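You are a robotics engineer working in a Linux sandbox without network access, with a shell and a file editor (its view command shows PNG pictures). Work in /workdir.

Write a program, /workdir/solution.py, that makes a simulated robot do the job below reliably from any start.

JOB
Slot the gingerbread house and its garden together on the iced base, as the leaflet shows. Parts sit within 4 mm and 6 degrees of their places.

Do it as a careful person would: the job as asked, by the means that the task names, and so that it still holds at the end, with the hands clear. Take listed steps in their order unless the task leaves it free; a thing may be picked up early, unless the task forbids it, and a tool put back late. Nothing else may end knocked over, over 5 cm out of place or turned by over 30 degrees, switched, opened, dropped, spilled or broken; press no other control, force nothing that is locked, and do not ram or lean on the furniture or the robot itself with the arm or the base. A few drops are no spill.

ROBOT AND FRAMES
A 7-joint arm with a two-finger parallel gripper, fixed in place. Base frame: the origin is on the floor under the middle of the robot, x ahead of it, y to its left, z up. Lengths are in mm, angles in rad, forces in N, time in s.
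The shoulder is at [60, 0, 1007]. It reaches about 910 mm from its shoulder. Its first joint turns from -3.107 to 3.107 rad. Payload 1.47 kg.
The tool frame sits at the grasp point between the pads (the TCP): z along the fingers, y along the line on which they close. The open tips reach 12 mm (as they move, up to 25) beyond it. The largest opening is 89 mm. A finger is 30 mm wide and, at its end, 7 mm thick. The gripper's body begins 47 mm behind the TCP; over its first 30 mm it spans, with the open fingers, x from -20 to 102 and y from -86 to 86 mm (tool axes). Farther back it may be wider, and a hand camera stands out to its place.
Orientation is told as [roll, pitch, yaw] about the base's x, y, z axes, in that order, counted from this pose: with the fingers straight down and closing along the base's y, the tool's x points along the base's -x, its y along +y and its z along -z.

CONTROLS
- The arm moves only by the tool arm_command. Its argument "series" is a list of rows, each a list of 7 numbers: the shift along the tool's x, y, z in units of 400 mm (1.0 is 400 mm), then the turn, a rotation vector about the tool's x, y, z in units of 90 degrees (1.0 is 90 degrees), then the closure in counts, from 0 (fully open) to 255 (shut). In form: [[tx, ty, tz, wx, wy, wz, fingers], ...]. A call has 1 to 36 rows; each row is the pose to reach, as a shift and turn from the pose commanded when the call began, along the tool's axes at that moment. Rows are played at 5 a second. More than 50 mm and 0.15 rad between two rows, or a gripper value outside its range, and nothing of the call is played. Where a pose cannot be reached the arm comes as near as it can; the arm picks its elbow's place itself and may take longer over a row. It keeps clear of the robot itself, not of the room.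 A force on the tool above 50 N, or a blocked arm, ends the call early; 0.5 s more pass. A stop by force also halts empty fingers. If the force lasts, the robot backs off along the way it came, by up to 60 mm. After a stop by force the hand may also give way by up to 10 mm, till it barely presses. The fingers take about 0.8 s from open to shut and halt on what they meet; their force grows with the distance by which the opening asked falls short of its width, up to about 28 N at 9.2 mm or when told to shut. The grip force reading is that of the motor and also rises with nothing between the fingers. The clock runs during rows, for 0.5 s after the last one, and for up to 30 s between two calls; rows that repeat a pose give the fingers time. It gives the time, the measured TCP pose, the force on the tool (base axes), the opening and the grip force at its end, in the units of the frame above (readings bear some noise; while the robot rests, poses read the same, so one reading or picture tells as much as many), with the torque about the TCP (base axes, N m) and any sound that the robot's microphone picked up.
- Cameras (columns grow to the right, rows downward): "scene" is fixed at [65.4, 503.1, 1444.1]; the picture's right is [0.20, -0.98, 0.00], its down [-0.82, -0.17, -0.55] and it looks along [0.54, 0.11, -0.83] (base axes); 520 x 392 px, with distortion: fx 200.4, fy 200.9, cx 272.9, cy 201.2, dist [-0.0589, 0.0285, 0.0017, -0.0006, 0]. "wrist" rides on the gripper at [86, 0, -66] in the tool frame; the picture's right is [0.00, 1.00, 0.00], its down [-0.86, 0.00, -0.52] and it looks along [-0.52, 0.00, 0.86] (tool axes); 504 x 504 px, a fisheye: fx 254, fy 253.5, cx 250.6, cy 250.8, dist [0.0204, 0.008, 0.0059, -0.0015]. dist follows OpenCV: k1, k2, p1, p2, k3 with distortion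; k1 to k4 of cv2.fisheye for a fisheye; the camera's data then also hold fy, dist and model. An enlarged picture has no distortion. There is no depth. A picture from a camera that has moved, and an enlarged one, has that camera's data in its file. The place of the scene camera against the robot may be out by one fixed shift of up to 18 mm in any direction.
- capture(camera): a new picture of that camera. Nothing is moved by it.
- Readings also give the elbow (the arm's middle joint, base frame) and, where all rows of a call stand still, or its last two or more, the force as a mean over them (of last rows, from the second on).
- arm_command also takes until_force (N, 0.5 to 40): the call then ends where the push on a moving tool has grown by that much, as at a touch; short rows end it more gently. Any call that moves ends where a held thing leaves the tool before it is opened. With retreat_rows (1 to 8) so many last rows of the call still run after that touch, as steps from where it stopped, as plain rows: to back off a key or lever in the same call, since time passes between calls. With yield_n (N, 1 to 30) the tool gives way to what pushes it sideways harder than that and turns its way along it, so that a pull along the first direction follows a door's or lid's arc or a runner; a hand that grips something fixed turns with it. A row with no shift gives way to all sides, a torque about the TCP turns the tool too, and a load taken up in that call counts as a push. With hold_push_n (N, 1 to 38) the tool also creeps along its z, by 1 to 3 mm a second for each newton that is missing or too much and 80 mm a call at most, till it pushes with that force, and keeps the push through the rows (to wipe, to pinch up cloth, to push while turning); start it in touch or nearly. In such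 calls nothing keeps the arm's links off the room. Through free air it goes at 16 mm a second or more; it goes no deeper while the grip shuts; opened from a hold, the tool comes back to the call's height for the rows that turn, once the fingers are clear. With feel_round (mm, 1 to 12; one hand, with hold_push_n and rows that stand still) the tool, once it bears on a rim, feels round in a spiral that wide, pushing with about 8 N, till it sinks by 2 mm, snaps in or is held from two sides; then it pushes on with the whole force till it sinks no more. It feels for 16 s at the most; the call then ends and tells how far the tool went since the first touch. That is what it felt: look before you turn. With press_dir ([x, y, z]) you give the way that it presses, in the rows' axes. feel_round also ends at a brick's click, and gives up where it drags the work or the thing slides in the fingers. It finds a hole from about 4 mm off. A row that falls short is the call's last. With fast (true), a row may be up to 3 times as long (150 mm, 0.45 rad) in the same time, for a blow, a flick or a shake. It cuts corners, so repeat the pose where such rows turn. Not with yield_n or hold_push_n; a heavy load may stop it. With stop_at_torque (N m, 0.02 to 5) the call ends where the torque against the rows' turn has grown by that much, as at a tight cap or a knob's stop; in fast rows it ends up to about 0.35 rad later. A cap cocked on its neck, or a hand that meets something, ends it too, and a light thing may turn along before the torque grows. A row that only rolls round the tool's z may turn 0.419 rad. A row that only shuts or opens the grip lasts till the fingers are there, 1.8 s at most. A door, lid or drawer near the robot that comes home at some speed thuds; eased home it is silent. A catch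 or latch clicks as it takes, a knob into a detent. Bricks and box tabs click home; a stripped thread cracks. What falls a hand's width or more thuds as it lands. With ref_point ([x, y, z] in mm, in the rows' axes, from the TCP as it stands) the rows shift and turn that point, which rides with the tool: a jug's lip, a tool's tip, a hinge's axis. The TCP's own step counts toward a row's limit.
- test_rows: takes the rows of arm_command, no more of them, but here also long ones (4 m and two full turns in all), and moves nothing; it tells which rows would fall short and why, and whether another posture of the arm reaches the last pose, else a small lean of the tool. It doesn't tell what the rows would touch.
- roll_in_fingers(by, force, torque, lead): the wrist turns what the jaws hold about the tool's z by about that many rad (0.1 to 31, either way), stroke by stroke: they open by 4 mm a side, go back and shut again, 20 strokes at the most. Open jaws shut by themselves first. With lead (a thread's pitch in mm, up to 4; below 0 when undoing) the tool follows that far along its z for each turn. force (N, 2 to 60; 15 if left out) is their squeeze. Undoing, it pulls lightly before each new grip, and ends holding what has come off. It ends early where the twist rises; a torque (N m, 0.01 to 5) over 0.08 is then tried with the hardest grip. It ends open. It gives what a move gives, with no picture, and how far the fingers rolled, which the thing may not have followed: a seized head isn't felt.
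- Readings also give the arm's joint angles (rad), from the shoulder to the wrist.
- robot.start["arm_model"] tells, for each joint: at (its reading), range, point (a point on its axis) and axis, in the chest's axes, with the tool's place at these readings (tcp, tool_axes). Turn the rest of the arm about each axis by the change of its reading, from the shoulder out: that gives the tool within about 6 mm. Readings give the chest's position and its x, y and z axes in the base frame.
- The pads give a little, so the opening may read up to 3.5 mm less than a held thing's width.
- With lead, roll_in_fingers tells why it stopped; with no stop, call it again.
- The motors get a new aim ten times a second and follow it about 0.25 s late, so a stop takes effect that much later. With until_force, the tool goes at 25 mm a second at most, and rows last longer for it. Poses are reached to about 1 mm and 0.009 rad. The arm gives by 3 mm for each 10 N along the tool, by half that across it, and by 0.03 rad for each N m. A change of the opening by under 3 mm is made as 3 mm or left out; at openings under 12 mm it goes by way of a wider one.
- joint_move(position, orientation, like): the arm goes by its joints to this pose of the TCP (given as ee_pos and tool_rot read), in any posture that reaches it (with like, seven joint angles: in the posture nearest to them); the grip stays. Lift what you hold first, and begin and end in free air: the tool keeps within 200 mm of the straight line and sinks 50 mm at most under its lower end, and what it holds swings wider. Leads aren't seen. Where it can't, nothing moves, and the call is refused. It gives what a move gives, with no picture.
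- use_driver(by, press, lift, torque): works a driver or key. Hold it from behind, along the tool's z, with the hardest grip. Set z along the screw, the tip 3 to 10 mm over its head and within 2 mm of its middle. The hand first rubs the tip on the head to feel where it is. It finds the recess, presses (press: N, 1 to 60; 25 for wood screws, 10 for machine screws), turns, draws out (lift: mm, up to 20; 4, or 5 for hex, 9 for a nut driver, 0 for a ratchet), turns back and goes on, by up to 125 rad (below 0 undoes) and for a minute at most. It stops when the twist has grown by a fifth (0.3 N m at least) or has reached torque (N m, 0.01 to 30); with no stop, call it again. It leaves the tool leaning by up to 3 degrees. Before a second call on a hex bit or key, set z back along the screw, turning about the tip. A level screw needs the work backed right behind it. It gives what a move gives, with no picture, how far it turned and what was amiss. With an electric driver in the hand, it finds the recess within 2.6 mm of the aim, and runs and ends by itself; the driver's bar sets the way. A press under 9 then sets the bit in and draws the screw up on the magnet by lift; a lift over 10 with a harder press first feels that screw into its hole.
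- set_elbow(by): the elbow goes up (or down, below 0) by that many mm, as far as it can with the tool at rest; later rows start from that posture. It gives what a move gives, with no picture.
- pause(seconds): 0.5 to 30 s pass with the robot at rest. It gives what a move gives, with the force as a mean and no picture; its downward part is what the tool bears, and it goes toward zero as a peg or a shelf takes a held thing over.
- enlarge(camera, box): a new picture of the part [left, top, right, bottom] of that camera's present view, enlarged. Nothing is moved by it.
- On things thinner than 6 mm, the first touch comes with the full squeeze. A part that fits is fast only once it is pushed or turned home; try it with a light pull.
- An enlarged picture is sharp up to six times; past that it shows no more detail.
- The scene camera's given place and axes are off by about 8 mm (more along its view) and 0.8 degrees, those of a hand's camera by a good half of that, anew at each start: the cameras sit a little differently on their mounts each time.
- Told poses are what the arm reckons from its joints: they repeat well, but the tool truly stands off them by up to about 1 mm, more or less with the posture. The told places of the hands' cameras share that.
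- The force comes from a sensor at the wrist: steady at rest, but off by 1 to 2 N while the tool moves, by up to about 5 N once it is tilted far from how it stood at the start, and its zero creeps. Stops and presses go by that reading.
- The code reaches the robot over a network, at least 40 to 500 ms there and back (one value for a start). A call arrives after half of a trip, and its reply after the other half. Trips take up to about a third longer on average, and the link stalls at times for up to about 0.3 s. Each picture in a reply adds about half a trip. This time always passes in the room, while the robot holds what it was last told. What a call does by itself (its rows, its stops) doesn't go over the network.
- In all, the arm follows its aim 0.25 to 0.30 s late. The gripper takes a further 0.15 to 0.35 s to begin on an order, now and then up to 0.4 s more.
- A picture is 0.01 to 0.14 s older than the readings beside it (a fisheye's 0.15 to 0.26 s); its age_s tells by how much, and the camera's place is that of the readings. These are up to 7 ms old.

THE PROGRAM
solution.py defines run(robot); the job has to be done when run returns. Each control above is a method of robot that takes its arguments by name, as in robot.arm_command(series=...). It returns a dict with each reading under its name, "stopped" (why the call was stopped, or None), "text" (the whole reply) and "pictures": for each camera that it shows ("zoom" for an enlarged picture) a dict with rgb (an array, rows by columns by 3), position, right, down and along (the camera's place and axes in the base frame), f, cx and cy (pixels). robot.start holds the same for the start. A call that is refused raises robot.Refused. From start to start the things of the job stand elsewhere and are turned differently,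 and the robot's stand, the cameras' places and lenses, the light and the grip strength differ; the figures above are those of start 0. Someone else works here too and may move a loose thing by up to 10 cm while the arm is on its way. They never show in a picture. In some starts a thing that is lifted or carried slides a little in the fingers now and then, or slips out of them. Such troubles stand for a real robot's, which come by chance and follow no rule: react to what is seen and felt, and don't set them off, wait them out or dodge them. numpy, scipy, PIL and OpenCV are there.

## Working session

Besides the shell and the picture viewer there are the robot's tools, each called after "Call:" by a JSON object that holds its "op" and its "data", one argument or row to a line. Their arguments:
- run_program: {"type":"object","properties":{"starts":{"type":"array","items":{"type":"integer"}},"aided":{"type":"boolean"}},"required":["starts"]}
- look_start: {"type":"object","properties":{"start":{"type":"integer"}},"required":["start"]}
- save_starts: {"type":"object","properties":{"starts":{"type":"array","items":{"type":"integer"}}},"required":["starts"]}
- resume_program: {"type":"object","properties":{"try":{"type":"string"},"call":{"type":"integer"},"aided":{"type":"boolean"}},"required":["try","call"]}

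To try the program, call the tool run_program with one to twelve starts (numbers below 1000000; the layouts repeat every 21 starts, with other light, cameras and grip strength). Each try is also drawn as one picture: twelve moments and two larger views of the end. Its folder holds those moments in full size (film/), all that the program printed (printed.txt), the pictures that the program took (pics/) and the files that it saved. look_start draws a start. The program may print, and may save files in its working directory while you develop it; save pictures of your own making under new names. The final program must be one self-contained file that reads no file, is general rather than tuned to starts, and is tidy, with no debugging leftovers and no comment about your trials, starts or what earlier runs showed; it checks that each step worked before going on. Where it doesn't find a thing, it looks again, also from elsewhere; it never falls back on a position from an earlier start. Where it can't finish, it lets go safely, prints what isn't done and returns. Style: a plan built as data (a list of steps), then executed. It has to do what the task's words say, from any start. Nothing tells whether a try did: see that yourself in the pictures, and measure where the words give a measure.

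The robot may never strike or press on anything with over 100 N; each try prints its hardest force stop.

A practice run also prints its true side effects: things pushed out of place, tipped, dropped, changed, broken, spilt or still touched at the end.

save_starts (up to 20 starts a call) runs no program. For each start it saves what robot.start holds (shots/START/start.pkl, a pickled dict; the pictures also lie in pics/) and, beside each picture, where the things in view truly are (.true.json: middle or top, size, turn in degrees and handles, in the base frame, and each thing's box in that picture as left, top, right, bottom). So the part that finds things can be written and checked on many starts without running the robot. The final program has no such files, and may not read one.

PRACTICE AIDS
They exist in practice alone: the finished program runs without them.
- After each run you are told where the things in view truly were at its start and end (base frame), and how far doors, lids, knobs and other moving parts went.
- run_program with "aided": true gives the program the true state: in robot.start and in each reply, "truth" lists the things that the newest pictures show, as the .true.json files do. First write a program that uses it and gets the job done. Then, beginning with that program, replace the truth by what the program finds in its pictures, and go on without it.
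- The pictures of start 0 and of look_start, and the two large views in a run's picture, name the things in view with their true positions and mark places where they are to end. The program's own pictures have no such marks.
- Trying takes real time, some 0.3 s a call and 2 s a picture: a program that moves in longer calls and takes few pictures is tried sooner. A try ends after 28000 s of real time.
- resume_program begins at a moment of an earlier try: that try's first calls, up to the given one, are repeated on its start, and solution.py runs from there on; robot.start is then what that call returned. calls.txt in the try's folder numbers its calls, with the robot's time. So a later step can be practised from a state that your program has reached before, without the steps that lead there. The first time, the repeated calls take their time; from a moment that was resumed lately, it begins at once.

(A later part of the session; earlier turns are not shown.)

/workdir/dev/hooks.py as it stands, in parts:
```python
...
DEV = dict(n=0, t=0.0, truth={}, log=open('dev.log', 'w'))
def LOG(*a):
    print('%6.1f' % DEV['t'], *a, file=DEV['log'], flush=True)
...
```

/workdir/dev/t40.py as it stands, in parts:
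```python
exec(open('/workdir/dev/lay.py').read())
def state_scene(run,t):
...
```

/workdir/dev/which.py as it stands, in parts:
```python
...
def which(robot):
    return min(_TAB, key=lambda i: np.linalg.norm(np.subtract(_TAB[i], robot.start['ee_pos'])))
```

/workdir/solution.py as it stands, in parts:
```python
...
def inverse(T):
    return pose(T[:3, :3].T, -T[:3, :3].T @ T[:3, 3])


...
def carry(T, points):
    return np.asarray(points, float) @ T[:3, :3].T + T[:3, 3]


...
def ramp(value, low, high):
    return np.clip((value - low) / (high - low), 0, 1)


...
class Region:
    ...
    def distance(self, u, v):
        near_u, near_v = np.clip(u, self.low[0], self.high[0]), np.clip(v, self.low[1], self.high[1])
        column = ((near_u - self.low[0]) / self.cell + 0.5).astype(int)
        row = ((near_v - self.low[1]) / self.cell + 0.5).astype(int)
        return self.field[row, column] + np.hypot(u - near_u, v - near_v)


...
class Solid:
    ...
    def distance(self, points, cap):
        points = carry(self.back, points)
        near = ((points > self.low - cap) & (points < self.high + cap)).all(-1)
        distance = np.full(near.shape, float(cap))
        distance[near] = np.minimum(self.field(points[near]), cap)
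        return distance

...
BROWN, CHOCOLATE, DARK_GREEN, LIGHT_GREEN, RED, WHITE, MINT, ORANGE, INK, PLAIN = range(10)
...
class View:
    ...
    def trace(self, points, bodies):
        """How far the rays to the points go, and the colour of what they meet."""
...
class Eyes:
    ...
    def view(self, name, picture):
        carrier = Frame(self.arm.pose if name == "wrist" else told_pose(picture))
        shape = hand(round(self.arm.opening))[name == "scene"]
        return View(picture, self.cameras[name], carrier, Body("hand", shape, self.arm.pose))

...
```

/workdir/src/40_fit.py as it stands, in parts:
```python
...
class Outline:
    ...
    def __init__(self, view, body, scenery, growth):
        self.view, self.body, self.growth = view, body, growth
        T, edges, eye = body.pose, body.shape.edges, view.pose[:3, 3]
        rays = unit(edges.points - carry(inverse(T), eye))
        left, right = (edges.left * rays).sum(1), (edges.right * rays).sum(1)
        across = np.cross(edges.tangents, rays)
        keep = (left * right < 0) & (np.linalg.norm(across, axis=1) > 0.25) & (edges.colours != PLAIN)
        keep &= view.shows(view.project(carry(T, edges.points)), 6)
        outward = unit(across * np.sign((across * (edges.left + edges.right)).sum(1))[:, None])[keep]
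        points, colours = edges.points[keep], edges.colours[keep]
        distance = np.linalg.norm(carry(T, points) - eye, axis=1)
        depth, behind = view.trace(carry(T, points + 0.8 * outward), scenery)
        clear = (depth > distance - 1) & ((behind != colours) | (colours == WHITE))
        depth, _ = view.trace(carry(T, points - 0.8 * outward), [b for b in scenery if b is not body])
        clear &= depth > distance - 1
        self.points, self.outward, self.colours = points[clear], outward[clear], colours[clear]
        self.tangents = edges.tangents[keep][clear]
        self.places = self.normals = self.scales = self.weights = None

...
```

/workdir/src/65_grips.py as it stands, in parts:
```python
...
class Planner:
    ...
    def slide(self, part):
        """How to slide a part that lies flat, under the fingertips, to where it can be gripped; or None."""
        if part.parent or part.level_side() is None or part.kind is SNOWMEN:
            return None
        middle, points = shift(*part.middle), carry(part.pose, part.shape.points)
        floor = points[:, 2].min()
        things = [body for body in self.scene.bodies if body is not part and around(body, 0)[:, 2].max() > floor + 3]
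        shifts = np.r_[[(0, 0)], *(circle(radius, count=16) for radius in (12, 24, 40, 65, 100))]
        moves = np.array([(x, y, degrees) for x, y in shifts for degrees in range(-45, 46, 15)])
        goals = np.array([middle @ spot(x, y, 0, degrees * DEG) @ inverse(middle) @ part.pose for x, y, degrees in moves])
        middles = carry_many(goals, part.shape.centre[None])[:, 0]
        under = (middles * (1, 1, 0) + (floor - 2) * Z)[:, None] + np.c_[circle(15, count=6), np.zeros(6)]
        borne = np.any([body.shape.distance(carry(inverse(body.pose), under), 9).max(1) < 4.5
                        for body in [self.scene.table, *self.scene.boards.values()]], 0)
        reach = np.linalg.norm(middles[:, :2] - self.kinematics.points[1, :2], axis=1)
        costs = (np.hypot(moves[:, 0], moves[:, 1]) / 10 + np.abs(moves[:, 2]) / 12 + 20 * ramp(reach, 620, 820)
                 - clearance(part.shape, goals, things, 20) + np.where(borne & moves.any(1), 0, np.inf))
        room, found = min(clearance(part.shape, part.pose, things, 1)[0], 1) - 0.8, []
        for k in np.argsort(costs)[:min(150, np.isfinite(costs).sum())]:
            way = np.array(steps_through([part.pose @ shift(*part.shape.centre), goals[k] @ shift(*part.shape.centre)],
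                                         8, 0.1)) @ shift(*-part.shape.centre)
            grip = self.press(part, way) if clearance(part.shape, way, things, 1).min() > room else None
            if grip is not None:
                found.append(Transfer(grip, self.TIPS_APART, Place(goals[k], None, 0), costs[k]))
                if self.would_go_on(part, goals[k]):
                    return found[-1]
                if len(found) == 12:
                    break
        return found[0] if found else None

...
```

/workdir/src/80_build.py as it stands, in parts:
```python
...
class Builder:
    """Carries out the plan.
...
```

```bash
cd /workdir; cat src/75_insert.py src/80_build.py
```

```text
# ---------------------------------------------------------------------------------------------
# Setting a part in by sight and touch
# ---------------------------------------------------------------------------------------------

class Guess:
    """The odds of where an opening truly is, counted from where it is seen to be."""

    CELL = 0.1
    GRID = np.stack(np.meshgrid(*[np.arange(-50, 51) * CELL] * 2, indexing="ij"), -1)

    def __init__(self, window, across, doubt):
        """The sight is surer across the pads than along them."""
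        self.window = window
        distance = np.hypot(self.GRID @ across / 0.7, self.GRID @ (across[1], -across[0]) / 1.1) / doubt
        self.odds = (1 + distance ** 2 / 4) ** -3

    def best(self):
        chance = uniform_filter(self.odds, 2 * np.round(self.window / self.CELL) + 1, mode="constant")
        chance = gaussian_filter(chance, 0.3 / self.CELL, mode="constant")
        return self.GRID[np.unravel_index(chance.argmax(), chance.shape)]

    def rule_out(self, offset, widening, far_end, push):
        """Takes in that the part met something at the offset.

        far_end holds the log odds that its +x end did, and push is the sideways force on it.
        """
        miss = offset - self.GRID
        along, across = np.moveaxis(expit((self.window + widening - np.abs(miss)) / 0.15), -1, 0)
        self.odds *= 0.05 + 0.5 * (1 - across) + across * (1 - along) * expit(far_end * np.sign(miss[..., 0]))
        self.odds *= expit(-2 * ramp(np.linalg.norm(push), 0.6, 1.6) * (miss @ unit(push)))
        self.odds /= self.odds.sum()


class Insertion:
    """Brings the held part over a place, lines it up by sight and lowers it by touch.

    Levels are heights over the place. The last rim that the part has to pass is sharp, so there it
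    goes down step by step: at rest the wrist feels a touch too light to turn the part in the fingers.
    By then the part has sunk by about the give.
    """

    TOUCH, PRESS, STEP, GIVE = 1.3, 3.0, 1.2, 0.9

    def __init__(self, scene, part):
        self.scene, self.arm, self.part, self.hold = scene, scene.mover.arm, part, part.parent
        self.place, self.doubt = self.hold.place, 1 if self.hold.origin.parent else 1.5
        self.interlocks = self.place.entry > 2 * DEPTH
        self.rim = DEPTH if self.interlocks else self.place.entry

    def over(self, level, offset=(0, 0)):
        """The tool's pose that has the part at that level and offset."""
        return self.place.goal(offset, level) @ inverse(self.part.pose) @ self.arm.pose

    def error(self):
        return between(self.place.pose, self.part.pose @ inverse(self.place.stance))

    def level(self):
        return self.error()[2]

    def check_grip(self):
        if not self.arm.holds(self.hold.width):
            raise Trouble(f"the {self.part.name} slipped out")

    def look(self, wary=False):
        """Measures the part and the base. Tells whether the part seems to have slid in the fingers."""
        self.check_grip()
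        before = self.hold.local
        if not self.scene.measure_held(self.part, self.place, wary):
            raise Trouble("the base isn't where it was")
        slip = between(before, self.hold.local)
        return abs(slip[2]) > 2.5 or abs(slip[4]) > 3 * DEG

    def line_up(self, level, offset):
        for _ in range(3):
            if np.linalg.norm(self.error()[3:]) > 0.3 * DEG:
                self.arm.settle(self.over(level, offset), self.place.pose[:3, 2])

    def lower(self, level, offset, step):
        way = [self.over(self.level() - 1, offset), self.over(level, offset)]
        return self.arm.follow(way, step=step, until_force=self.PRESS)

    def lift(self, level):
        self.arm.follow([shift(*(level - self.level()) * self.place.pose[:3, 2]) @ self.arm.pose], step=2.5)

    def load(self, rest):
        """The force and the torque on the tool since it read so, in the place's axes."""
        return (self.arm.wrench - rest) @ self.place.pose[:3, :3]

    def feel_down(self, top, bottom, offset):
        """Steps down till the part bears on something. Tells whether it does."""
        rest = self.arm.wrench
        return any(not self.arm.send([self.over(level, offset)] * 3) or self.load(rest)[0, 2] > self.TOUCH
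                   for level in np.arange(top, bottom, -self.STEP))

    def probe(self, offset):
        """Lowers the part at the offset till it meets something. Returns the load then."""
        rest = self.arm.wrench
        if self.level() > self.rim + 9:
            if self.interlocks and self.level() > self.place.entry:
                self.line_up(self.place.entry + 5, offset)
            if not self.lower(self.rim + 5, offset, 1.8):
                return self.load(rest)
            self.look()
        self.line_up(self.rim + 4.5, offset)
        rest = self.arm.wrench
        if not self.feel_down(self.rim + 2 * self.STEP, self.rim - 4, offset):
            self.lower(-2.5, offset, 0.9)
        return self.load(rest)

    def sound(self, top):
        """Touches the base beside the opening, till sight and touch agree on how far the part reaches down.

        Tells whether they differed.
        """
        beside = (0, 8)
        for attempt in range(3):
            self.lift(top)
            self.arm.follow([self.over(top, beside)], step=2.5, swing=0.03)
            self.feel_down(top - self.STEP, self.rim - 12, beside)
            self.check_grip()
            early, top = self.level() - self.rim + self.GIVE, self.rim + 8
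            if abs(early) < 2:
                self.lift(self.rim + 4.5)
                return attempt > 0
            self.hold.let_out(early)
            self.lift(top)
            self.look(wary=True)
        return True

    def far_end(self, force, torque):
        """The log odds that the foot of the part was met at its +x end, and not at the other."""
        points, goal = carry(self.place.stance, self.part.shape.points), self.place.pose
        half = points[points[:, 2] < 1, 0].max() * (self.rim == DEPTH)
        x, _, z = carry(inverse(goal), self.arm.pose[:3, 3]) - self.error()[:3]
        spot_x = x + (-z * force[0] - torque[1]) / max(force[2], self.TOUCH)
        return np.clip(2 * half * spot_x / 30 ** 2, -2.5, 2.5)

    def first_guess(self):
        return Guess(self.place.window, unit(self.hold.pose[:3, 1] @ self.place.pose[:3, :2]), self.doubt)

    def may_let_go(self, attempt):
        """Tells whether the part is in, or at least so far between its fellows that it can't fall."""
        early = self.level() - self.rim
        if self.interlocks and attempt > 4:
            return early < 3
        return early < (-4.8 if self.rim else 14)

    def run(self):
        """Tells whether the part went in."""
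        entry, in_slot = self.place.entry, self.place.entry == DEPTH
        self.scene.mover.travel(self.over(entry + 18))
        if self.place.parent is None:
            self.lower(0.8, (0, 0), 1.2)
            return True
        if self.look(wary=True) and in_slot:
            self.sound(self.rim + 14)
        elif apart(self.arm.pose, self.over(entry + 14))[0] > 6:
            self.arm.follow([self.over(entry + 16)], step=4)
        guess = self.first_guess()
        for attempt in range(6 if self.hold.lay_level else 14):
            force, torque = self.probe(guess.best())
            self.check_grip()
            if self.may_let_go(attempt):
                return True
            early = self.level() - self.rim + self.GIVE
            guess.rule_out(self.error()[:2], 1.2 * (early > 15), self.far_end(force, torque), force[:2])
            if self.interlocks and 2.5 < early < 14:
                self.hold.let_out(early)
                guess = self.first_guess()
            elif in_slot and (abs(early) > 2 or attempt % 5 == 1) and self.sound(self.level() + DEPTH + 3):
                guess = self.first_guess()
            self.lift(max(self.level(), self.rim) + 4.5)
            if self.look(wary=attempt % 2 or self.hold.felt) and in_slot:
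                self.sound(self.rim + 9)
        return False


# ---------------------------------------------------------------------------------------------
# Doing the steps
# ---------------------------------------------------------------------------------------------

class Builder:
    """Carries out the plan.

    The arm goes on for about the overrun before a drop is felt.
    """

    ROUNDS, OVERRUN, TOLERANCE = 16, 70.0, np.array([4, 6 * DEG])

    def __init__(self, robot):
        self.arm = Arm(robot)
        self.kinematics = self.arm.kinematics
        self.mover = Mover(self.arm, [])
        self.scene = Scene(Eyes(robot, self.arm), self.mover)
        self.planner, self.base = Planner(self.scene), self.scene.base

    def prepare(self):
        self.arm.fingers(gap_for(THICK))
        views = self.scene.survey()
        for part in self.scene.parts:
            if part.step.board is None:
                self.scene.find(part, views)
        with suppress(Trouble):
            self.draw_rack_near()

    def draw_rack_near(self):
        """Pulls the rack round a little by one of its parts, if its far parts are hard to reach."""
        rack, kinematics = self.scene.boards["rack"], self.kinematics
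        load = self.scene.load(rack)
        others = [body for body in self.scene.bodies if body not in load and body is not self.scene.table]
        far = [part for part in load[1:] if part.kind in (WALLS, GABLES)]
        middle = shift(*RACK.centre)

        def moved(x, y, degrees):
            return rack.pose @ middle @ spot(x, y, 0, degrees * DEG) @ inverse(middle)

        def effort(x, y, degrees):
            total = 3 * any((x, y, degrees)) + np.hypot(x, y) / 30 + abs(degrees) / 15
            for part in far:
                grips, widths, costs = grips_of(part.kind)
                usual = (grips[:, 2, 2] < -0.7) & (widths == THICK)
                poses = moved(x, y, degrees) @ part.local @ grips[usual]
                total += np.min(costs[usual] + 2 * leaning(poses) + 2 * kinematics.strain(shift(z=25) @ poses))
            return total

        shifts = [(0, 0)] + [tuple(point) for radius in (20, 38) for point in circle(radius, 0, 0, 7, np.pi, 2 * np.pi)]
        moves = sorted(((*point, degrees) for point in shifts for degrees in range(-21, 22, 7)),
                       key=lambda move: effort(*move))
        for move in moves[:moves.index((0, 0, 0))]:
            way = steps_through([rack.pose, moved(*move)], 8, 0.05)
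            if clearance(RACK, way, others, 7).min() >= min(6, clearance(RACK, rack.pose, others, 7)[0] - 1):
                return self.drag(rack, way[-1])

    def drag(self, board, goal):
        """Slides a board over the table by a part that stands in it."""
        for handle in [part for part in self.scene.load(board)[1:] if part.kind is FENCES]:
            transfer = self.planner.best(handle, [Place(handle.pose, board, 0)])
            if transfer:
                grip = self.grasp(handle, transfer).grip
                way = steps_through([board.pose, goal], 2, 0.01)
                self.arm.follow([T @ handle.local @ grip for T in way], step=3, swing=0.02, until_force=25)
                board.local = self.arm.pose @ inverse(handle.local @ grip)
                self.let_go(transfer.width)
                return self.scene.find_board(board, self.scene.measure_board)

    def approach(self, part, grip, opening):
        """Looks at the part on the way to it, and brings the fingers to it."""
        arm = self.arm
        arm.fingers(opening)
        for back, closely in ((2.5 * STANDOFF, False), (STANDOFF, True)):
            T = part.pose @ grip @ shift(z=-back)
            if self.kinematics.postures(T)[1][0] == np.inf or self.mover.room(T)[0] < 3:
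                T = part.pose @ grip @ shift(z=-STANDOFF)
            self.mover.travel(T)
            if not self.scene.measure(part, closely):
                raise Trouble(f"the {part.name} isn't where it was")
        T, gently = part.pose @ grip, 0 if part.parent else 7
        if arm.follow([T @ shift(z=4 - STANDOFF), T @ shift(z=-gently)], step=4.5, until_force=4.5) and gently:
            arm.follow([T], step=1.2, until_force=3)
        if apart(arm.pose, T)[0] > 2.5:
            self.back_off()
            raise Trouble(f"the fingers met something at the {part.name}")

    def slide(self, part, transfer):
        """Presses the fingertips on a flat part and draws it over the ground."""
        arm = self.arm
        self.approach(part, transfer.grip, transfer.width)
        move = transfer.place.pose @ inverse(part.pose)
        way = steps_through([arm.aim, shift(z=-move[2, 3]) @ move @ arm.aim], 2.5, 0.03)
        held = inverse(arm.pose) @ part.pose
        for rows in [[arm.aim] * 8] + [way[k:k + 30] for k in range(0, len(way), 30)]:
            height = shift(z=arm.aim[2, 3] - rows[0][2, 3])
            if not arm.send([height @ T for T in rows], hold_push_n=4, press_dir=(-Z @ arm.aim[:3, :3]).tolist()):
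                break
        there = arm.pose @ held
        part.put(shift(z=part.position[2] - there[2, 3]) @ there)
        self.back_off()
        if not self.scene.examine(part):
            raise Trouble(f"the {part.name} didn't slide along")

    def grasp(self, part, transfer):
        """Closes the fingers on the part. Returns the transfer as gripped."""
        arm = self.arm
        self.approach(part, transfer.grip, gap_for(transfer.width))
        lean = np.arctan2(*part.pose[2, 1:3])
        if part.parent and transfer.width < 10 and DEG < abs(lean) < 12 * DEG:
            part.local = part.local @ shift(z=5) @ turn(X, -lean) @ shift(z=-5)
            arm.follow([part.pose @ transfer.grip], step=3, swing=0.04, until_force=4.5)
        off = between(part.pose @ transfer.grip, arm.pose) * (1, 0, 1, 0, 1, 0)
        arm.fingers(transfer.width - part.kind.squeeze - 4 * ramp(transfer.width, 20, 60))
        if not arm.holds(transfer.width):
            self.let_go(transfer.width)
            raise Trouble(f"the fingers missed the {part.name}")
        return transfer._replace(grip=transfer.grip @ twist(off))

    def back_off(self):
        self.arm.follow([self.arm.aim @ shift(z=-STANDOFF)], step=10)

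    def let_go(self, width):
        self.arm.fingers(gap_for(width))
        self.back_off()

    def is_covered(self, part):
        """Tells whether a part of a later step is in place over this one."""
        later = [other for other in self.scene.parts[self.scene.parts.index(part) + 1:] if other.parent is self.base]
        return part.parent is self.base and clearance(part.shape, shift(z=20) @ part.pose, later, 1)[0] < -2

    def way_up(self):
        """The move that frees a loose part once it is held: straight up, or aslant from under something."""
        def rubbing(way):
            poses = [shift(*way * distance) @ self.arm.aim for distance in range(4, 37, 4)]
            return ramp(-self.mover.room(poses, 2), -1, 2).sum() - way[2] + self.kinematics.strain(poses[-1]) / 10

        return 30 * min([Z] + [unit((x, y, z)) for z in (6, 2, 0.8, 0.2) for x, y in circle(1, count=8)], key=rubbing)

    def pick(self, part, transfer):
        """Takes the part up."""
        arm, depth = self.arm, part.step.entry if part.parent is self.base else STOCK_DEPTH
        transfer = self.grasp(part, transfer)
        origin = Place(part.pose, part.parent, depth)
        Hold(arm.tool, part, transfer, origin)
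        if not arm.follow([shift(*((depth + 9) * Z if origin.parent else self.way_up())) @ arm.aim], step=4):
            raise Trouble(f"the {part.name} didn't come up")

    def sits(self, part):
        """Tells whether the part is in its place. At first it has to be well within the tolerance."""
        there = part in self.scene.bodies and not part.rides_on(self.arm.tool)
        return there and np.max(part.error(self.base) / self.TOLERANCE) < (0.75 if part.puts < 3 else 0.95)

    def put(self, part):
        """Sets the held part where it is to go, lets go and looks at it."""
        hold = part.parent
        while not Insertion(self.scene, part).run():
            if not hold.lay_level:
                raise Trouble(f"the {part.name} won't go in")
            hold.place = Place(hold.origin.pose, None, 0)
        part.put(hold.place.goal() @ part.kind.settles if hold.place.parent else part.pose, self.base)
        if self.sits(part):
            part.puts += 1
        else:
            part.put(part.pose)
        self.let_go(hold.width)
        if not self.scene.examine(part, from_here=True):
            raise Trouble(f"the {part.name} isn't where it was put")
        if part.parent and not self.sits(part):
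            self.scene.examine(part)

    def recover(self, part):
        """Finds out how things stand after a trouble."""
        arm, scene = self.arm, self.scene
        if part.rides_on(arm.tool):
            hold = part.parent
            if arm.holds(hold.width):
                return scene.find_board(self.base, scene.measure_board)
            part.put(part.pose)
            scene.forget(part)
            back, on = ((place.goal() - part.pose)[:3, 3] * (1, 1, 0) for place in (hold.origin, hold.place))
            if min(np.linalg.norm(back), np.linalg.norm(on)) < 15:
                place = hold.place if np.linalg.norm(on) < 15 else hold.origin
                part.put(place.goal(), place.parent)
                scene.know(part)
            else:
                part.put(shift(*unit(back) * min(np.linalg.norm(back), self.OVERRUN)) @ part.pose)
            self.let_go(hold.width)
        if part in scene.bodies and part.parent:
            scene.find_board(part.parent, scene.measure_board)
            if scene.examine(part):
                return
        scene.forget(part)

    def inspect(self, part):
        """Looks at a part once more. What differs from before has to be seen twice."""
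        sat = self.sits(part)
        if not self.is_covered(part) and not (self.scene.examine(part) and self.sits(part) == sat):
            if not self.scene.examine(part):
                self.scene.forget(part)

    def search(self, part):
        """Finds a lost part, and checks the things that it may have struck."""
        if not self.scene.find(part):
            part.rounds += self.ROUNDS // 2
            return
        for board in self.scene.boards.values():
            if clearance(part.shape, part.pose, [board], 120)[0] < 120:
                for other in self.scene.misfits(board):
                    self.inspect(other)

    def advance(self, part):
        """Does the next thing that brings the part nearer to its place."""
        try:
            if part not in self.scene.bodies:
                self.search(part)
            elif part.rides_on(self.arm.tool):
                self.put(part)
            elif self.is_covered(part):
                raise Trouble(f"something rests on the {part.name}")
            elif transfer := self.planner.onward(part) or self.planner.aside(part):
                self.pick(part, transfer)
                self.put(part)
            elif transfer := self.planner.slide(part):
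                self.slide(part, transfer)
            else:
                raise Trouble(f"no grip suits the {part.name}")
        except Trouble:
            with suppress(Trouble):
                self.recover(part)
        if self.sits(part):
            part.put(part.pose, self.base)

    def work_off(self):
        """Works on the first step that isn't done, till all are."""
        while undone := [part for part in self.scene.parts if not self.sits(part)]:
            part = max(undone, key=lambda part: part.rides_on(self.arm.tool))
            part.rounds += 1
            if part.rounds > self.ROUNDS:
                raise Trouble(f"the {part.name} can't be put in its place")
            self.advance(part)

    def build(self):
        self.prepare()
        self.work_off()
        for part in self.scene.parts:
            self.inspect(part)
        self.work_off()

    def withdraw(self):
        """Sets down what the hand may still hold, and takes the hand clear."""
        arm, scene = self.arm, self.scene
        for part in [part for part in scene.parts if part.rides_on(arm.tool)]:
            hold = part.parent
            with suppress(Trouble):
                self.mover.travel(shift(z=hold.origin.entry + 15) @ hold.origin.pose @ inverse(part.pose) @ arm.pose)
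            arm.follow([shift(z=scene.table.position[2] - arm.pose[2, 3]) @ arm.aim], step=4, until_force=3)
            part.put(part.pose)
            self.let_go(hold.width)
        with suppress(Trouble):
            self.mover.overview(np.clip(bearing(self.kinematics.outward(self.base.position)), -2, 2), 0)


def run(robot):
    builder = Builder(robot)
    try:
        builder.build()
    except (Trouble, robot.Refused) as trouble:
        print(f"Stopped: {trouble}.")
    left = [part.name for part in builder.scene.parts if not builder.sits(part)]
    with suppress(robot.Refused):
        builder.withdraw()
    print(f"Not in place: {', '.join(left)}." if left else "The house and its garden are built.")
```

```bash
cd /workdir; cat dev/drops.py dev/which.py; cat dev/hooks.py; cat dev/log.sh dev/sec.sh
```

```text
# ---- bench: lets each part go once on its way ----
DEV.update(limit=6500, dropped=set(), drop_steps=range(17), drop_span=(2.5, 6.5), seed=0)
_pick = Builder.pick
def _pick2(self, part, transfer):
    k = self.scene.parts.index(part)
    DEV['arm_drop'] = k if k in DEV['drop_steps'] and k not in DEV['dropped'] else None
    _pick(self, part, transfer)
Builder.pick = _pick2
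_hold = Hold.__init__
def _hold2(self, *a):
    _hold(self, *a); k = DEV.get('arm_drop')
    if k is not None:
        rng = np.random.default_rng([k, DEV['seed'], int(abs(DEV['B'].arm.robot.start['chest position'][2] * 10 + DEV['B'].base.position[0] // 5))])
        DEV['drop_at'] = DEV['t'] + rng.uniform(*DEV['drop_span']); DEV['dropped'].add(k); DEV['arm_drop'] = None
Hold.__init__ = _hold2
_getattr = _Robot.__getattr__
def _getattr2(s, name):
    g = _getattr(s, name)
    if name != 'arm_command': return g
    def h(**k):
        rows, arm = k['series'], DEV['B'].arm
        if DEV.get('drop_at') is None: return g(**k)
        j = max(int((DEV['drop_at'] - DEV['t']) / 0.2) - 2, 0)
        if j >= len(rows): return g(**k)
        DEV['drop_at'] = None
        if arm.grip_force < 1 or k.get('until_force'): return g(**k)
        g(series=rows[:j] + [r[:6] + [Arm.counts(arm.opening + 14)] for r in (rows + rows[-1:] * 5)[j:j + 5]])
        r = dict(g(series=[[0] * 6 + [arm.closure]] * 2)); r['stopped'] = 'INJECTED drop, left the tool'
        return r
    return h
_Robot.__getattr__ = _getattr2

_TAB = {0: [455, 37, 1048], 1: [434, 306, 1012], 2: [268, 304, 1006], 3: [-37, 462, 1066], 4: [282, 231, 1002], 5: [179, 341, 1088], 6: [242, 392, 1017], 7: [447, 291, 1020], 8: [137, 434, 1083], 9: [454, 82, 1087], 10: [346, 143, 1065]}
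def which(robot):
    return min(_TAB, key=lambda i: np.linalg.norm(np.subtract(_TAB[i], robot.start['ee_pos'])))


# ---- development hooks ----
import pickle, traceback, time as _time
np.set_printoptions(precision=2, suppress=True, linewidth=200)
DEV = dict(n=0, t=0.0, truth={}, log=open('dev.log', 'w'))
def LOG(*a):
    print('%6.1f' % DEV['t'], *a, file=DEV['log'], flush=True)
def dg(s): return np.r_[s[:3], s[3:] / DEG]
def _draw(view, outlines):
    im = np.ascontiguousarray(view.picture['rgb'][..., ::-1]).copy()
    for o in outlines:
        if o.view is not view: continue
        u = view.project(carry(o.body.pose, o.points)); m = o.matched()
        for p, g in zip(u, m):
            cv2.circle(im, tuple(np.clip(np.round(p * 4), -9999, 9999).astype(int).tolist()), 4, (255, 255, 0) if g > .3 else (255, 0, 255), -1, cv2.LINE_AA, 2)
    return cv2.resize(im, (504, 504 * im.shape[0] // im.shape[1]))
_fit = Fit.__init__
def _fit2(self, views, bodies, free, scenery, reach, priors=None):
    before = {f: f.local for f in free}; t0 = _time.process_time()
    DEV['n'] += 1
    _fit(self, views, bodies, free, scenery, reach, priors)
    ims = [_draw(v, self.outlines) for v in views[:4]]; h = max(i.shape[0] for i in ims)
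    cv2.imwrite('fit%03d.jpg' % DEV['n'], np.hstack([np.pad(i, ((0, h - i.shape[0]), (0, 0), (0, 0))) for i in ims]), [1, 88])
    sup = ' '.join('%s %d/%.2f' % (b.name.replace(' ', '_'), *self.support(b)) for b in bodies if self.support(b)[0] > 0 or b in free or b.parent in free and type(b.parent) is Hold)
    LOG('  fit%03d' % DEV['n'], '%.1fs' % (_time.process_time() - t0), sup[:230])
    for f in list(free)[:3]:
        LOG('       ', getattr(f, 'name', type(f).__name__), dg(between(before[f], f.local)), ('IH %s sd %s' % (dg(between(f.first, f.local)), dg(self.spread(f)))) if type(f) is Hold else '')
Fit.__init__ = _fit2
_vote = vote
def vote(views, pattern, *a, **k):
    s, T = _vote(views, pattern, *a, **k); LOG('  vote', len(views), len(pattern), '%.2f' % s, T[:2, 3], '%.0f' % (bearing(T[:, 0]) / DEG)); return s, T
_take = Arm.take
def _take2(self, reply, aim=None):
    DEV['t'] = reply['t']; DEV['reply'] = reply; _take(self, reply, aim)
    if self.stopped: LOG('  STOP', str(self.stopped)[:70], reply['ft_force'], 'w', self.opening)
    elif aim is not None and apart(aim, self.pose)[0] > 3: LOG('  SHORT', dg(between(aim, self.pose)), self.joints, reply['text'][-150:].replace('\n', ' '))
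Arm.take = _take2
_choose = choose_transfer
def choose_transfer(k, part, *a):
    t0 = _time.process_time(); tr = _choose(k, part, *a)
    LOG('  grip', None if tr is None else (tr.grip[:3, 3].round(), tr.grip[:3, 0].round(1), 'lean %.0f %.0f cost %.1f' % (lean_of(part.pose @ tr.grip) / DEG, lean_of(tr.place.goal() @ tr.grip) / DEG, tr.cost), 'w', tr.width, 'to', carry(inverse(DEV['B'].base.pose), tr.place.position).round()), '%.1fs' % (_time.process_time() - t0)); return tr
def _wrap(cls, name, after=None):
    f = getattr(cls, name)
    def g(self, *a, **k):
        r = f(self, *a, **k); after(self, a, k, r); return r
    setattr(cls, name, g)
def _held(arm):
    B = DEV['B']
    for p in B.scene.parts:
        if p.rides_on(arm.tool):
            return min((dg(between(B.base.pose @ p.step.place @ y, p.pose)) for y in p.kind.symmetries), key=lambda s: abs(s[3:]).max())
_wrap(Arm, 'follow', lambda s, a, k, r: k.get('until_force') and LOG('  guarded', r, _held(s), DEV['reply']['ft_force']))
_wrap(Arm, 'settle', lambda s, a, k, r: LOG('  settle', _held(s)))
_wrap(Arm, 'fingers', lambda s, a, k, r: s.grip_force > 1 and s.opening > 3 and LOG('  closed', s.opening, 'F', DEV['reply']['grip_force'], 'joints', s.joints))
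_wrap(Scene, 'measure_held', lambda s, a, k, r: LOG('  held', _held(s.mover.arm), 'IH', dg(between(a[0].parent.first, a[0].parent.local)).round(1), 'w', s.mover.arm.opening, _truth(a[0])))
_wrap(Scene, 'examine', lambda s, a, k, r: LOG('  examined', r, min((dg(between(s.base.pose @ a[0].step.place @ y, a[0].pose)) for y in a[0].kind.symmetries), key=lambda s: abs(s[3:]).max()).round(1), _truth(a[0])))
_wrap(Scene, 'oddities', lambda s, a, k, r: LOG('  oddities', np.round(r[:6]).tolist()))
_wrap(Scene, 'recognise', lambda s, a, k, r: LOG('  RECOGNISE', r, a[1].round(), a[0].middle.round(1), a[0].pose[2, :3], _truth(a[0])))
_wrap(Builder, 'way_up', lambda s, a, k, r: LOG('  way_up', r))
_wrap(Scene, 'find_nose', lambda s, a, k, r: LOG('  nose', r, a[0].position, a[0].pose[:3, 2], '%.1f' % (bearing(a[0].pose[:, 0]) / DEG)))
_wrap(Builder, 'drag', lambda s, a, k, r: LOG('  dragged, off goal', dg(between(a[1], a[0].pose))))
_wrap(Insertion, 'probe', lambda s, a, k, r: LOG('  PROBE', a[0], 'at', dg(s.error()), 'F', r[0], 'end %.1f' % s.far_end(*r)))
_route = Mover.route
def _route2(self, goal):
    t0 = _time.process_time(); r = _route(self, goal)
    if len(r) > 1: LOG('  route', (r[0][:3, 3] - self.arm.pose[:3, 3]).round(), (r[-2][:3, 3] - goal[:3, 3]).round(), '%.1fs' % (_time.process_time() - t0))
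    return r
Mover.route = _route2
_adv = Builder.advance
def _adv2(self, part):
    if DEV.get('cur') is not part:
        LOG('MOVE', part.name); DEV['cur'] = part
    if not part.rides_on(self.arm.tool): _dump(self)
    _adv(self, part)
    if self.sits(part): LOG('DONE', part.name, min((dg(between(self.base.pose @ part.step.place @ y, part.pose)) for y in part.kind.symmetries), key=lambda s: abs(s[3:]).max()), 'rounds', part.rounds)
Builder.advance = _adv2
_wrap(Insertion, 'sound', lambda s, a, k, r: LOG('  SOUNDED', r, 'IH', dg(between(s.hold.first, s.hold.local)).round(1)))
_wrap(Insertion, 'feel_down', lambda s, a, k, r: a[2][1] == 5 and LOG('  felt', r, '%.1f' % s.level()))
_wrap(Mover, 'untangle', lambda s, a, k, r: LOG('  UNTANGLED', s.arm.joints))
_wrap(Scene, 'misfits', lambda s, a, k, r: LOG('  misfits', a[0].name, [p.name for p in r]))
_wrap(Builder, 'inspect', lambda s, a, k, r: LOG('  inspected', a[0].name, s.sits(a[0])))
_wrap(Planner, 'slide', lambda s, a, k, r: LOG('  SLIDE plan', r and (dg(between(a[0].pose, r.place.pose)).round(), 'lean %.0f' % (lean_of(a[0].pose @ r.grip) / DEG))))
_wrap(Builder, 'slide', lambda s, a, k, r: LOG('  SLID, off goal', dg(between(a[1].place.pose, a[0].pose)).round(1)))
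_wrap(Arm, 'send', lambda s, a, k, r: k.get('hold_push_n') and LOG('  pushed', r, len(a[0]), s.pose[:3, 3], s.wrench[0]))
_trouble = Trouble.__init__
def _trouble2(self, *a):
    LOG('TROUBLE', *a); _trouble(self, *a)
Trouble.__init__ = _trouble2
_init = Builder.__init__
def _init2(self, robot): DEV['B'] = self; _init(self, robot)
Builder.__init__ = _init2
_run = run
def run(robot):
    try: _run(robot)
    except Exception as e:
        LOG(traceback.format_exc()); print('EXC', repr(e))
_elbow = Arm.raise_elbow
def _elbow2(self):
    q, t = self.joints, DEV['t']; _elbow(self); LOG('  elbow', q, self.joints, '%.1fs' % (DEV['t'] - t))
Arm.raise_elbow = _elbow2
_wrap(Arm, 'jump', lambda s, a, k, r: LOG('  jump', r, s.joints))
def pack(v): return dict(pic=v.picture, cam='wrist' if v.camera is DEV['B'].scene.eyes.cameras['wrist'] else 'scene', carrier=v.carrier.local, hand=v.hand.local, w=round(DEV['B'].arm.opening))
DEV['looks'] = []
def _look_after(s, a, k, v):
    B = DEV['B']
    DEV['looks'].append(dict(cam=a[0], carrier=v.carrier.local, hand=v.hand.local, w=round(s.arm.opening), t=DEV['t'], fit=DEV['n'] + 1, camlocal=v.camera.local, gains=v.camera.gains,
                             bodies=[(b.name, b.pose, getattr(b.parent, 'name', None if b.parent is None else 'held')) for b in B.scene.bodies]))
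    pickle.dump(DEV['looks'], open('looks.pkl', 'wb'))
_wrap(Eyes, 'look', _look_after)

def _truth(p):
    """the true middle in the part's believed frame, and true yaw and tilt"""
    c = carry(p.pose, p.shape.centre); key = p.name.split()[-1]
    ts = [x for x in DEV['truth'] if key in x['name'] and np.linalg.norm(np.array(x['centre']) - c) < 30]
    if not ts: return ''
    x = min(ts, key=lambda x: np.linalg.norm(np.array(x['centre']) - c))
    return 'TRUE %s yaw %.1f tilt %s' % (carry(inverse(p.pose), x['centre']).round(1) - p.shape.centre.round(1), (x['yaw'] - bearing(p.pose[:, 0]) / DEG + 90) % 180 - 90, x['tilt'])
class _Spy:
    def __init__(s, r): s.r = r
    def note(s, x): DEV['truth'] = x.get('truth', []) + [t for t in DEV['truth'] if DEV.get('tt') == DEV['t']]; DEV['tt'] = DEV['t']; return x
    def capture(s, **k): return s.note(s.r.capture(**k))
    def enlarge(s, **k): return s.note(s.r.enlarge(**k))
_wrap(Eyes, '__init__', lambda s, a, k, r: setattr(s, 'robot', _Spy(s.robot)))
_wrap(Scene, 'measure', lambda s, a, k, r: LOG('  measured', r, _truth(a[0])))

# ---- resuming ----
DEV['calls'] = 0; DEV['states'] = []
class _Robot:
    def __init__(s, r):
        s._r, s.start, s.Refused = r, dict(r.start), r.Refused
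        if 'STATE' in globals():
            s.start.update(STATE['start']); DEV['calls'] = STATE['call']
            s.start['pictures'] = {k: s.capture(camera=k)['pictures'][k] for k in ('scene', 'wrist')}
    def __getattr__(s, name):
        f = getattr(s._r, name)
        def g(**k):
            DEV['calls'] += 1; r = f(**k)
            if 'sound' in r['text'].lower() or 'hear' in r['text'].lower(): LOG('  SOUND', [l for l in r['text'].split('\n') if 'sound' in l.lower() or 'hear' in l.lower()])
            return r
        return g
_run2 = run
def run(robot): _run2(_Robot(robot))
def _dump(B):
    s = B.arm.robot.start
    DEV['states'].append(dict(t=DEV['t'], call=DEV['calls'], start={k: s[k] for k in ('arm_model', 'chest axes', 'chest position')},
        cams={k: (c.local, c.gains) for k, c in B.scene.eyes.cameras.items()},
        bodies=[(b.name, b.pose, getattr(b.parent, 'name', None)) for b in B.scene.bodies]))
    pickle.dump(DEV['states'], open('states.pkl', 'wb'))
def _restore(self):
    sc = self.scene; named = {b.name: b for b in sc.parts + list(sc.boards.values()) + [sc.table, sc.leaflet]}
    for k, (T, g) in STATE['cams'].items(): sc.eyes.cameras[k].local, sc.eyes.cameras[k].gains = T, g
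    for n, T, p in STATE['bodies']: named[n].put(T)
    for n, T, p in STATE['bodies']:
        named[n].put(T, named.get(p)); sc.know(named[n])
if 'STATE' in globals(): Builder.prepare = _restore

def _work_on(self):
    """as work_off, but goes on after a step has failed"""
    P = self.scene.parts; failed = DEV.setdefault('failed', [])
    needs = {3: (0, 1), 4: (0, 1), 6: (0, 1, 3, 4), 7: (0, 1, 3, 4), 8: (0, 1, 3, 4, 6, 7), 11: (9,), 12: (10,)}
    while undone := [p for k, p in enumerate(P) if not self.sits(p) and k not in failed and k in DEV.get('only', range(17)) and not set(needs.get(k, ())) & set(failed)]:
        part = max(undone, key=lambda part: part.rides_on(self.arm.tool)); part.rounds += 1
        if part.rounds > self.ROUNDS:
            LOG('FAILED', part.name); print('FAILED', part.name); failed.append(P.index(part))
            if part.rides_on(self.arm.tool): self.withdraw()
        else: self.advance(part)
    LOG('INSPECT')
Builder.work_off = _work_on
Builder.ROUNDS = 10
_insp = Builder.inspect
Builder.inspect = lambda s, p: p in s.scene.bodies and (p.parent or s.sits(p)) and _insp(s, p)

class _TimeUp(BaseException): pass
DEV['limit'] = 2300
_take3 = Arm.take
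def _take4(self, reply, aim=None):
    _take3(self, reply, aim)
    if DEV['t'] > DEV['limit'] + (STATE['t'] if 'STATE' in globals() and 't' in STATE else 0): raise _TimeUp()
Arm.take = _take4
_run3 = run
def run(robot):
    try: _run3(robot)
    except _TimeUp: LOG('TIME UP'); print('TIME UP')
#!/bin/bash
# log.sh run [pattern] [width]
grep -v '^ *[0-9.]* \{8\}' /workdir/runs/$1/dev.log | grep -v 'grip None' | grep -E "${2:-MOVE|DONE|TROUBLE|STOP|SHORT|Error|examined|nose|dragged|line }" | cut -c1-${3:-150} | head -${4:-120}
#!/bin/bash
# sec.sh run "part regex" pattern width max : the log of the steps that match
awk -v p="$2" '/ MOVE /{on=($0 ~ p)} /INSPECT/{on=("INSPECT" ~ p)} on' /workdir/runs/$1/dev.log | grep -v '^ *[0-9.]* \{8\}' | grep -v 'grip None' | grep -E "${3:-.}" | sed -E 's/np.float64//; s/np\.//g; s/array//g; s/ +/ /g; s/stopped in row//; s/the force on the tool changed by as much as was ask/force/' | cut -c1-${4:-150} | head -${5:-80}
```

```bash
cd /workdir; python3 - <<'E'
import sys; sys.path.insert(0,'/workdir/dev'); from ed import sub
sub('40_fit.py','''        depth, _ = view.trace(carry(T, points - 0.8 * outward), [b for b in scenery if b is not body])
        clear &= depth > distance - 1
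''','''        depth, behind = view.trace(carry(T, points - 1.5 * outward), [b for b in scenery if b is not body])
        clear &= (depth > distance - 1) & ((behind != colours) | (colours == WHITE))
''')
sub('80_build.py','hold_push_n=4,','hold_push_n=6,')
sub('65_grips.py','''        costs = (np.hypot(moves[:, 0], moves[:, 1]) / 10 + np.abs(moves[:, 2]) / 12 + 20 * ramp(reach, 620, 820)
''','''        astray = np.min([board.shape.distance(carry(inverse(board.pose), middles), 300)
                         for board in self.scene.boards.values()], 0)
        costs = (np.hypot(moves[:, 0], moves[:, 1]) / 10 + np.abs(moves[:, 2]) / 12 + 20 * ramp(reach, 620, 820) + astray / 8
''')
E
cat > dev/b38.py <<'E'

_init3 = Builder.__init__
def _init4(self, robot):
    _init3(self, robot); n = which(robot)
    DEV['drop_steps'] = [[0, 9, 13], [1, 10, 15], [2, 11, 6], [3, 12, 8], [4, 14, 5], [0, 16, 7], [1, 9, 2], [3, 11, 13], [4, 15, 6], [2, 10, 8], [0, 12, 5]][n]
    LOG('LAYOUT', n, DEV['drop_steps'])
Builder.__init__ = _init4
DEV.update(limit=2500, drop_span=(2.6, 4.0), seed=1)
E
./build.sh dev/hooks.py dev/drops.py dev/which.py dev/b38.py; python3 -c "import ast;ast.parse(open('solution.py').read())"; grep -n "def state_scene" -A22 dev/t40.py | head -50
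```

```text
2:def state_scene(run,t):
3-    S=min(pickle.load(open(f'/workdir/runs/{run}/states.pkl','rb')),key=lambda s:abs(s['t']-t))
4-    sc=Scene.__new__(Scene); sc.mover=FakeMover(); sc.mover.kinematics=Kinematics(S['start'])
5-    sc.table=Body('table',TABLE,np.eye(4)); sc.boards={n:Body(n,s,np.eye(4)) for n,(s,*_) in BOARDS.items()}; sc.base=sc.boards['base']
6-    sc.leaflet=Body('leaflet',LEAFLET,np.eye(4)); sc.parts=[Part(s,np.eye(4)) for s in PLAN]; sc.bodies=[]
7-    named={b.name:b for b in sc.parts+list(sc.boards.values())+[sc.table,sc.leaflet]}
8-    for n,T,p in S['bodies']: named[n].put(T)
9-    for n,T,p in S['bodies']: named[n].put(T,named.get(p)); sc.bodies.append(named[n])
10-    return sc
11-if __name__=='__main__':
12-  for run,t,k in (('035_start4',263.6,1),('035_start0',1170,13),('035_start0',1228.9,13),('035_start0',1297.6,13)):
13-    S=[s for s in pickle.load(open(f'/workdir/runs/{run}/states.pkl','rb')) if abs(s['t']-t)<8]
14-    sc=state_scene(run,S[0]['t'] if len(S)==1 or k!=1 else S[0]['t']); p=sc.parts[k]; P=Planner(sc); print(run,t,[round(s['t']) for s in S],p in sc.bodies)
15-    t0=time.time(); tr=P.onward(p); print(' onward',show(sc,p,tr),tr and bearing((inverse(sc.base.pose@p.step.place)@tr.place.pose)[:,0])/DEG,'%.1fs'%(time.time()-t0))
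16-    if not tr:
17-        t0=time.time(); tr=P.aside(p); print(' aside',show(sc,p,tr),'%.1fs'%(time.time()-t0))
18-        t0=time.time(); tr=P.slide(p); print(' slide',show(sc,p,tr),tr and between(p.pose,tr.place.pose).round(2),'%.1fs'%(time.time()-t0))
```

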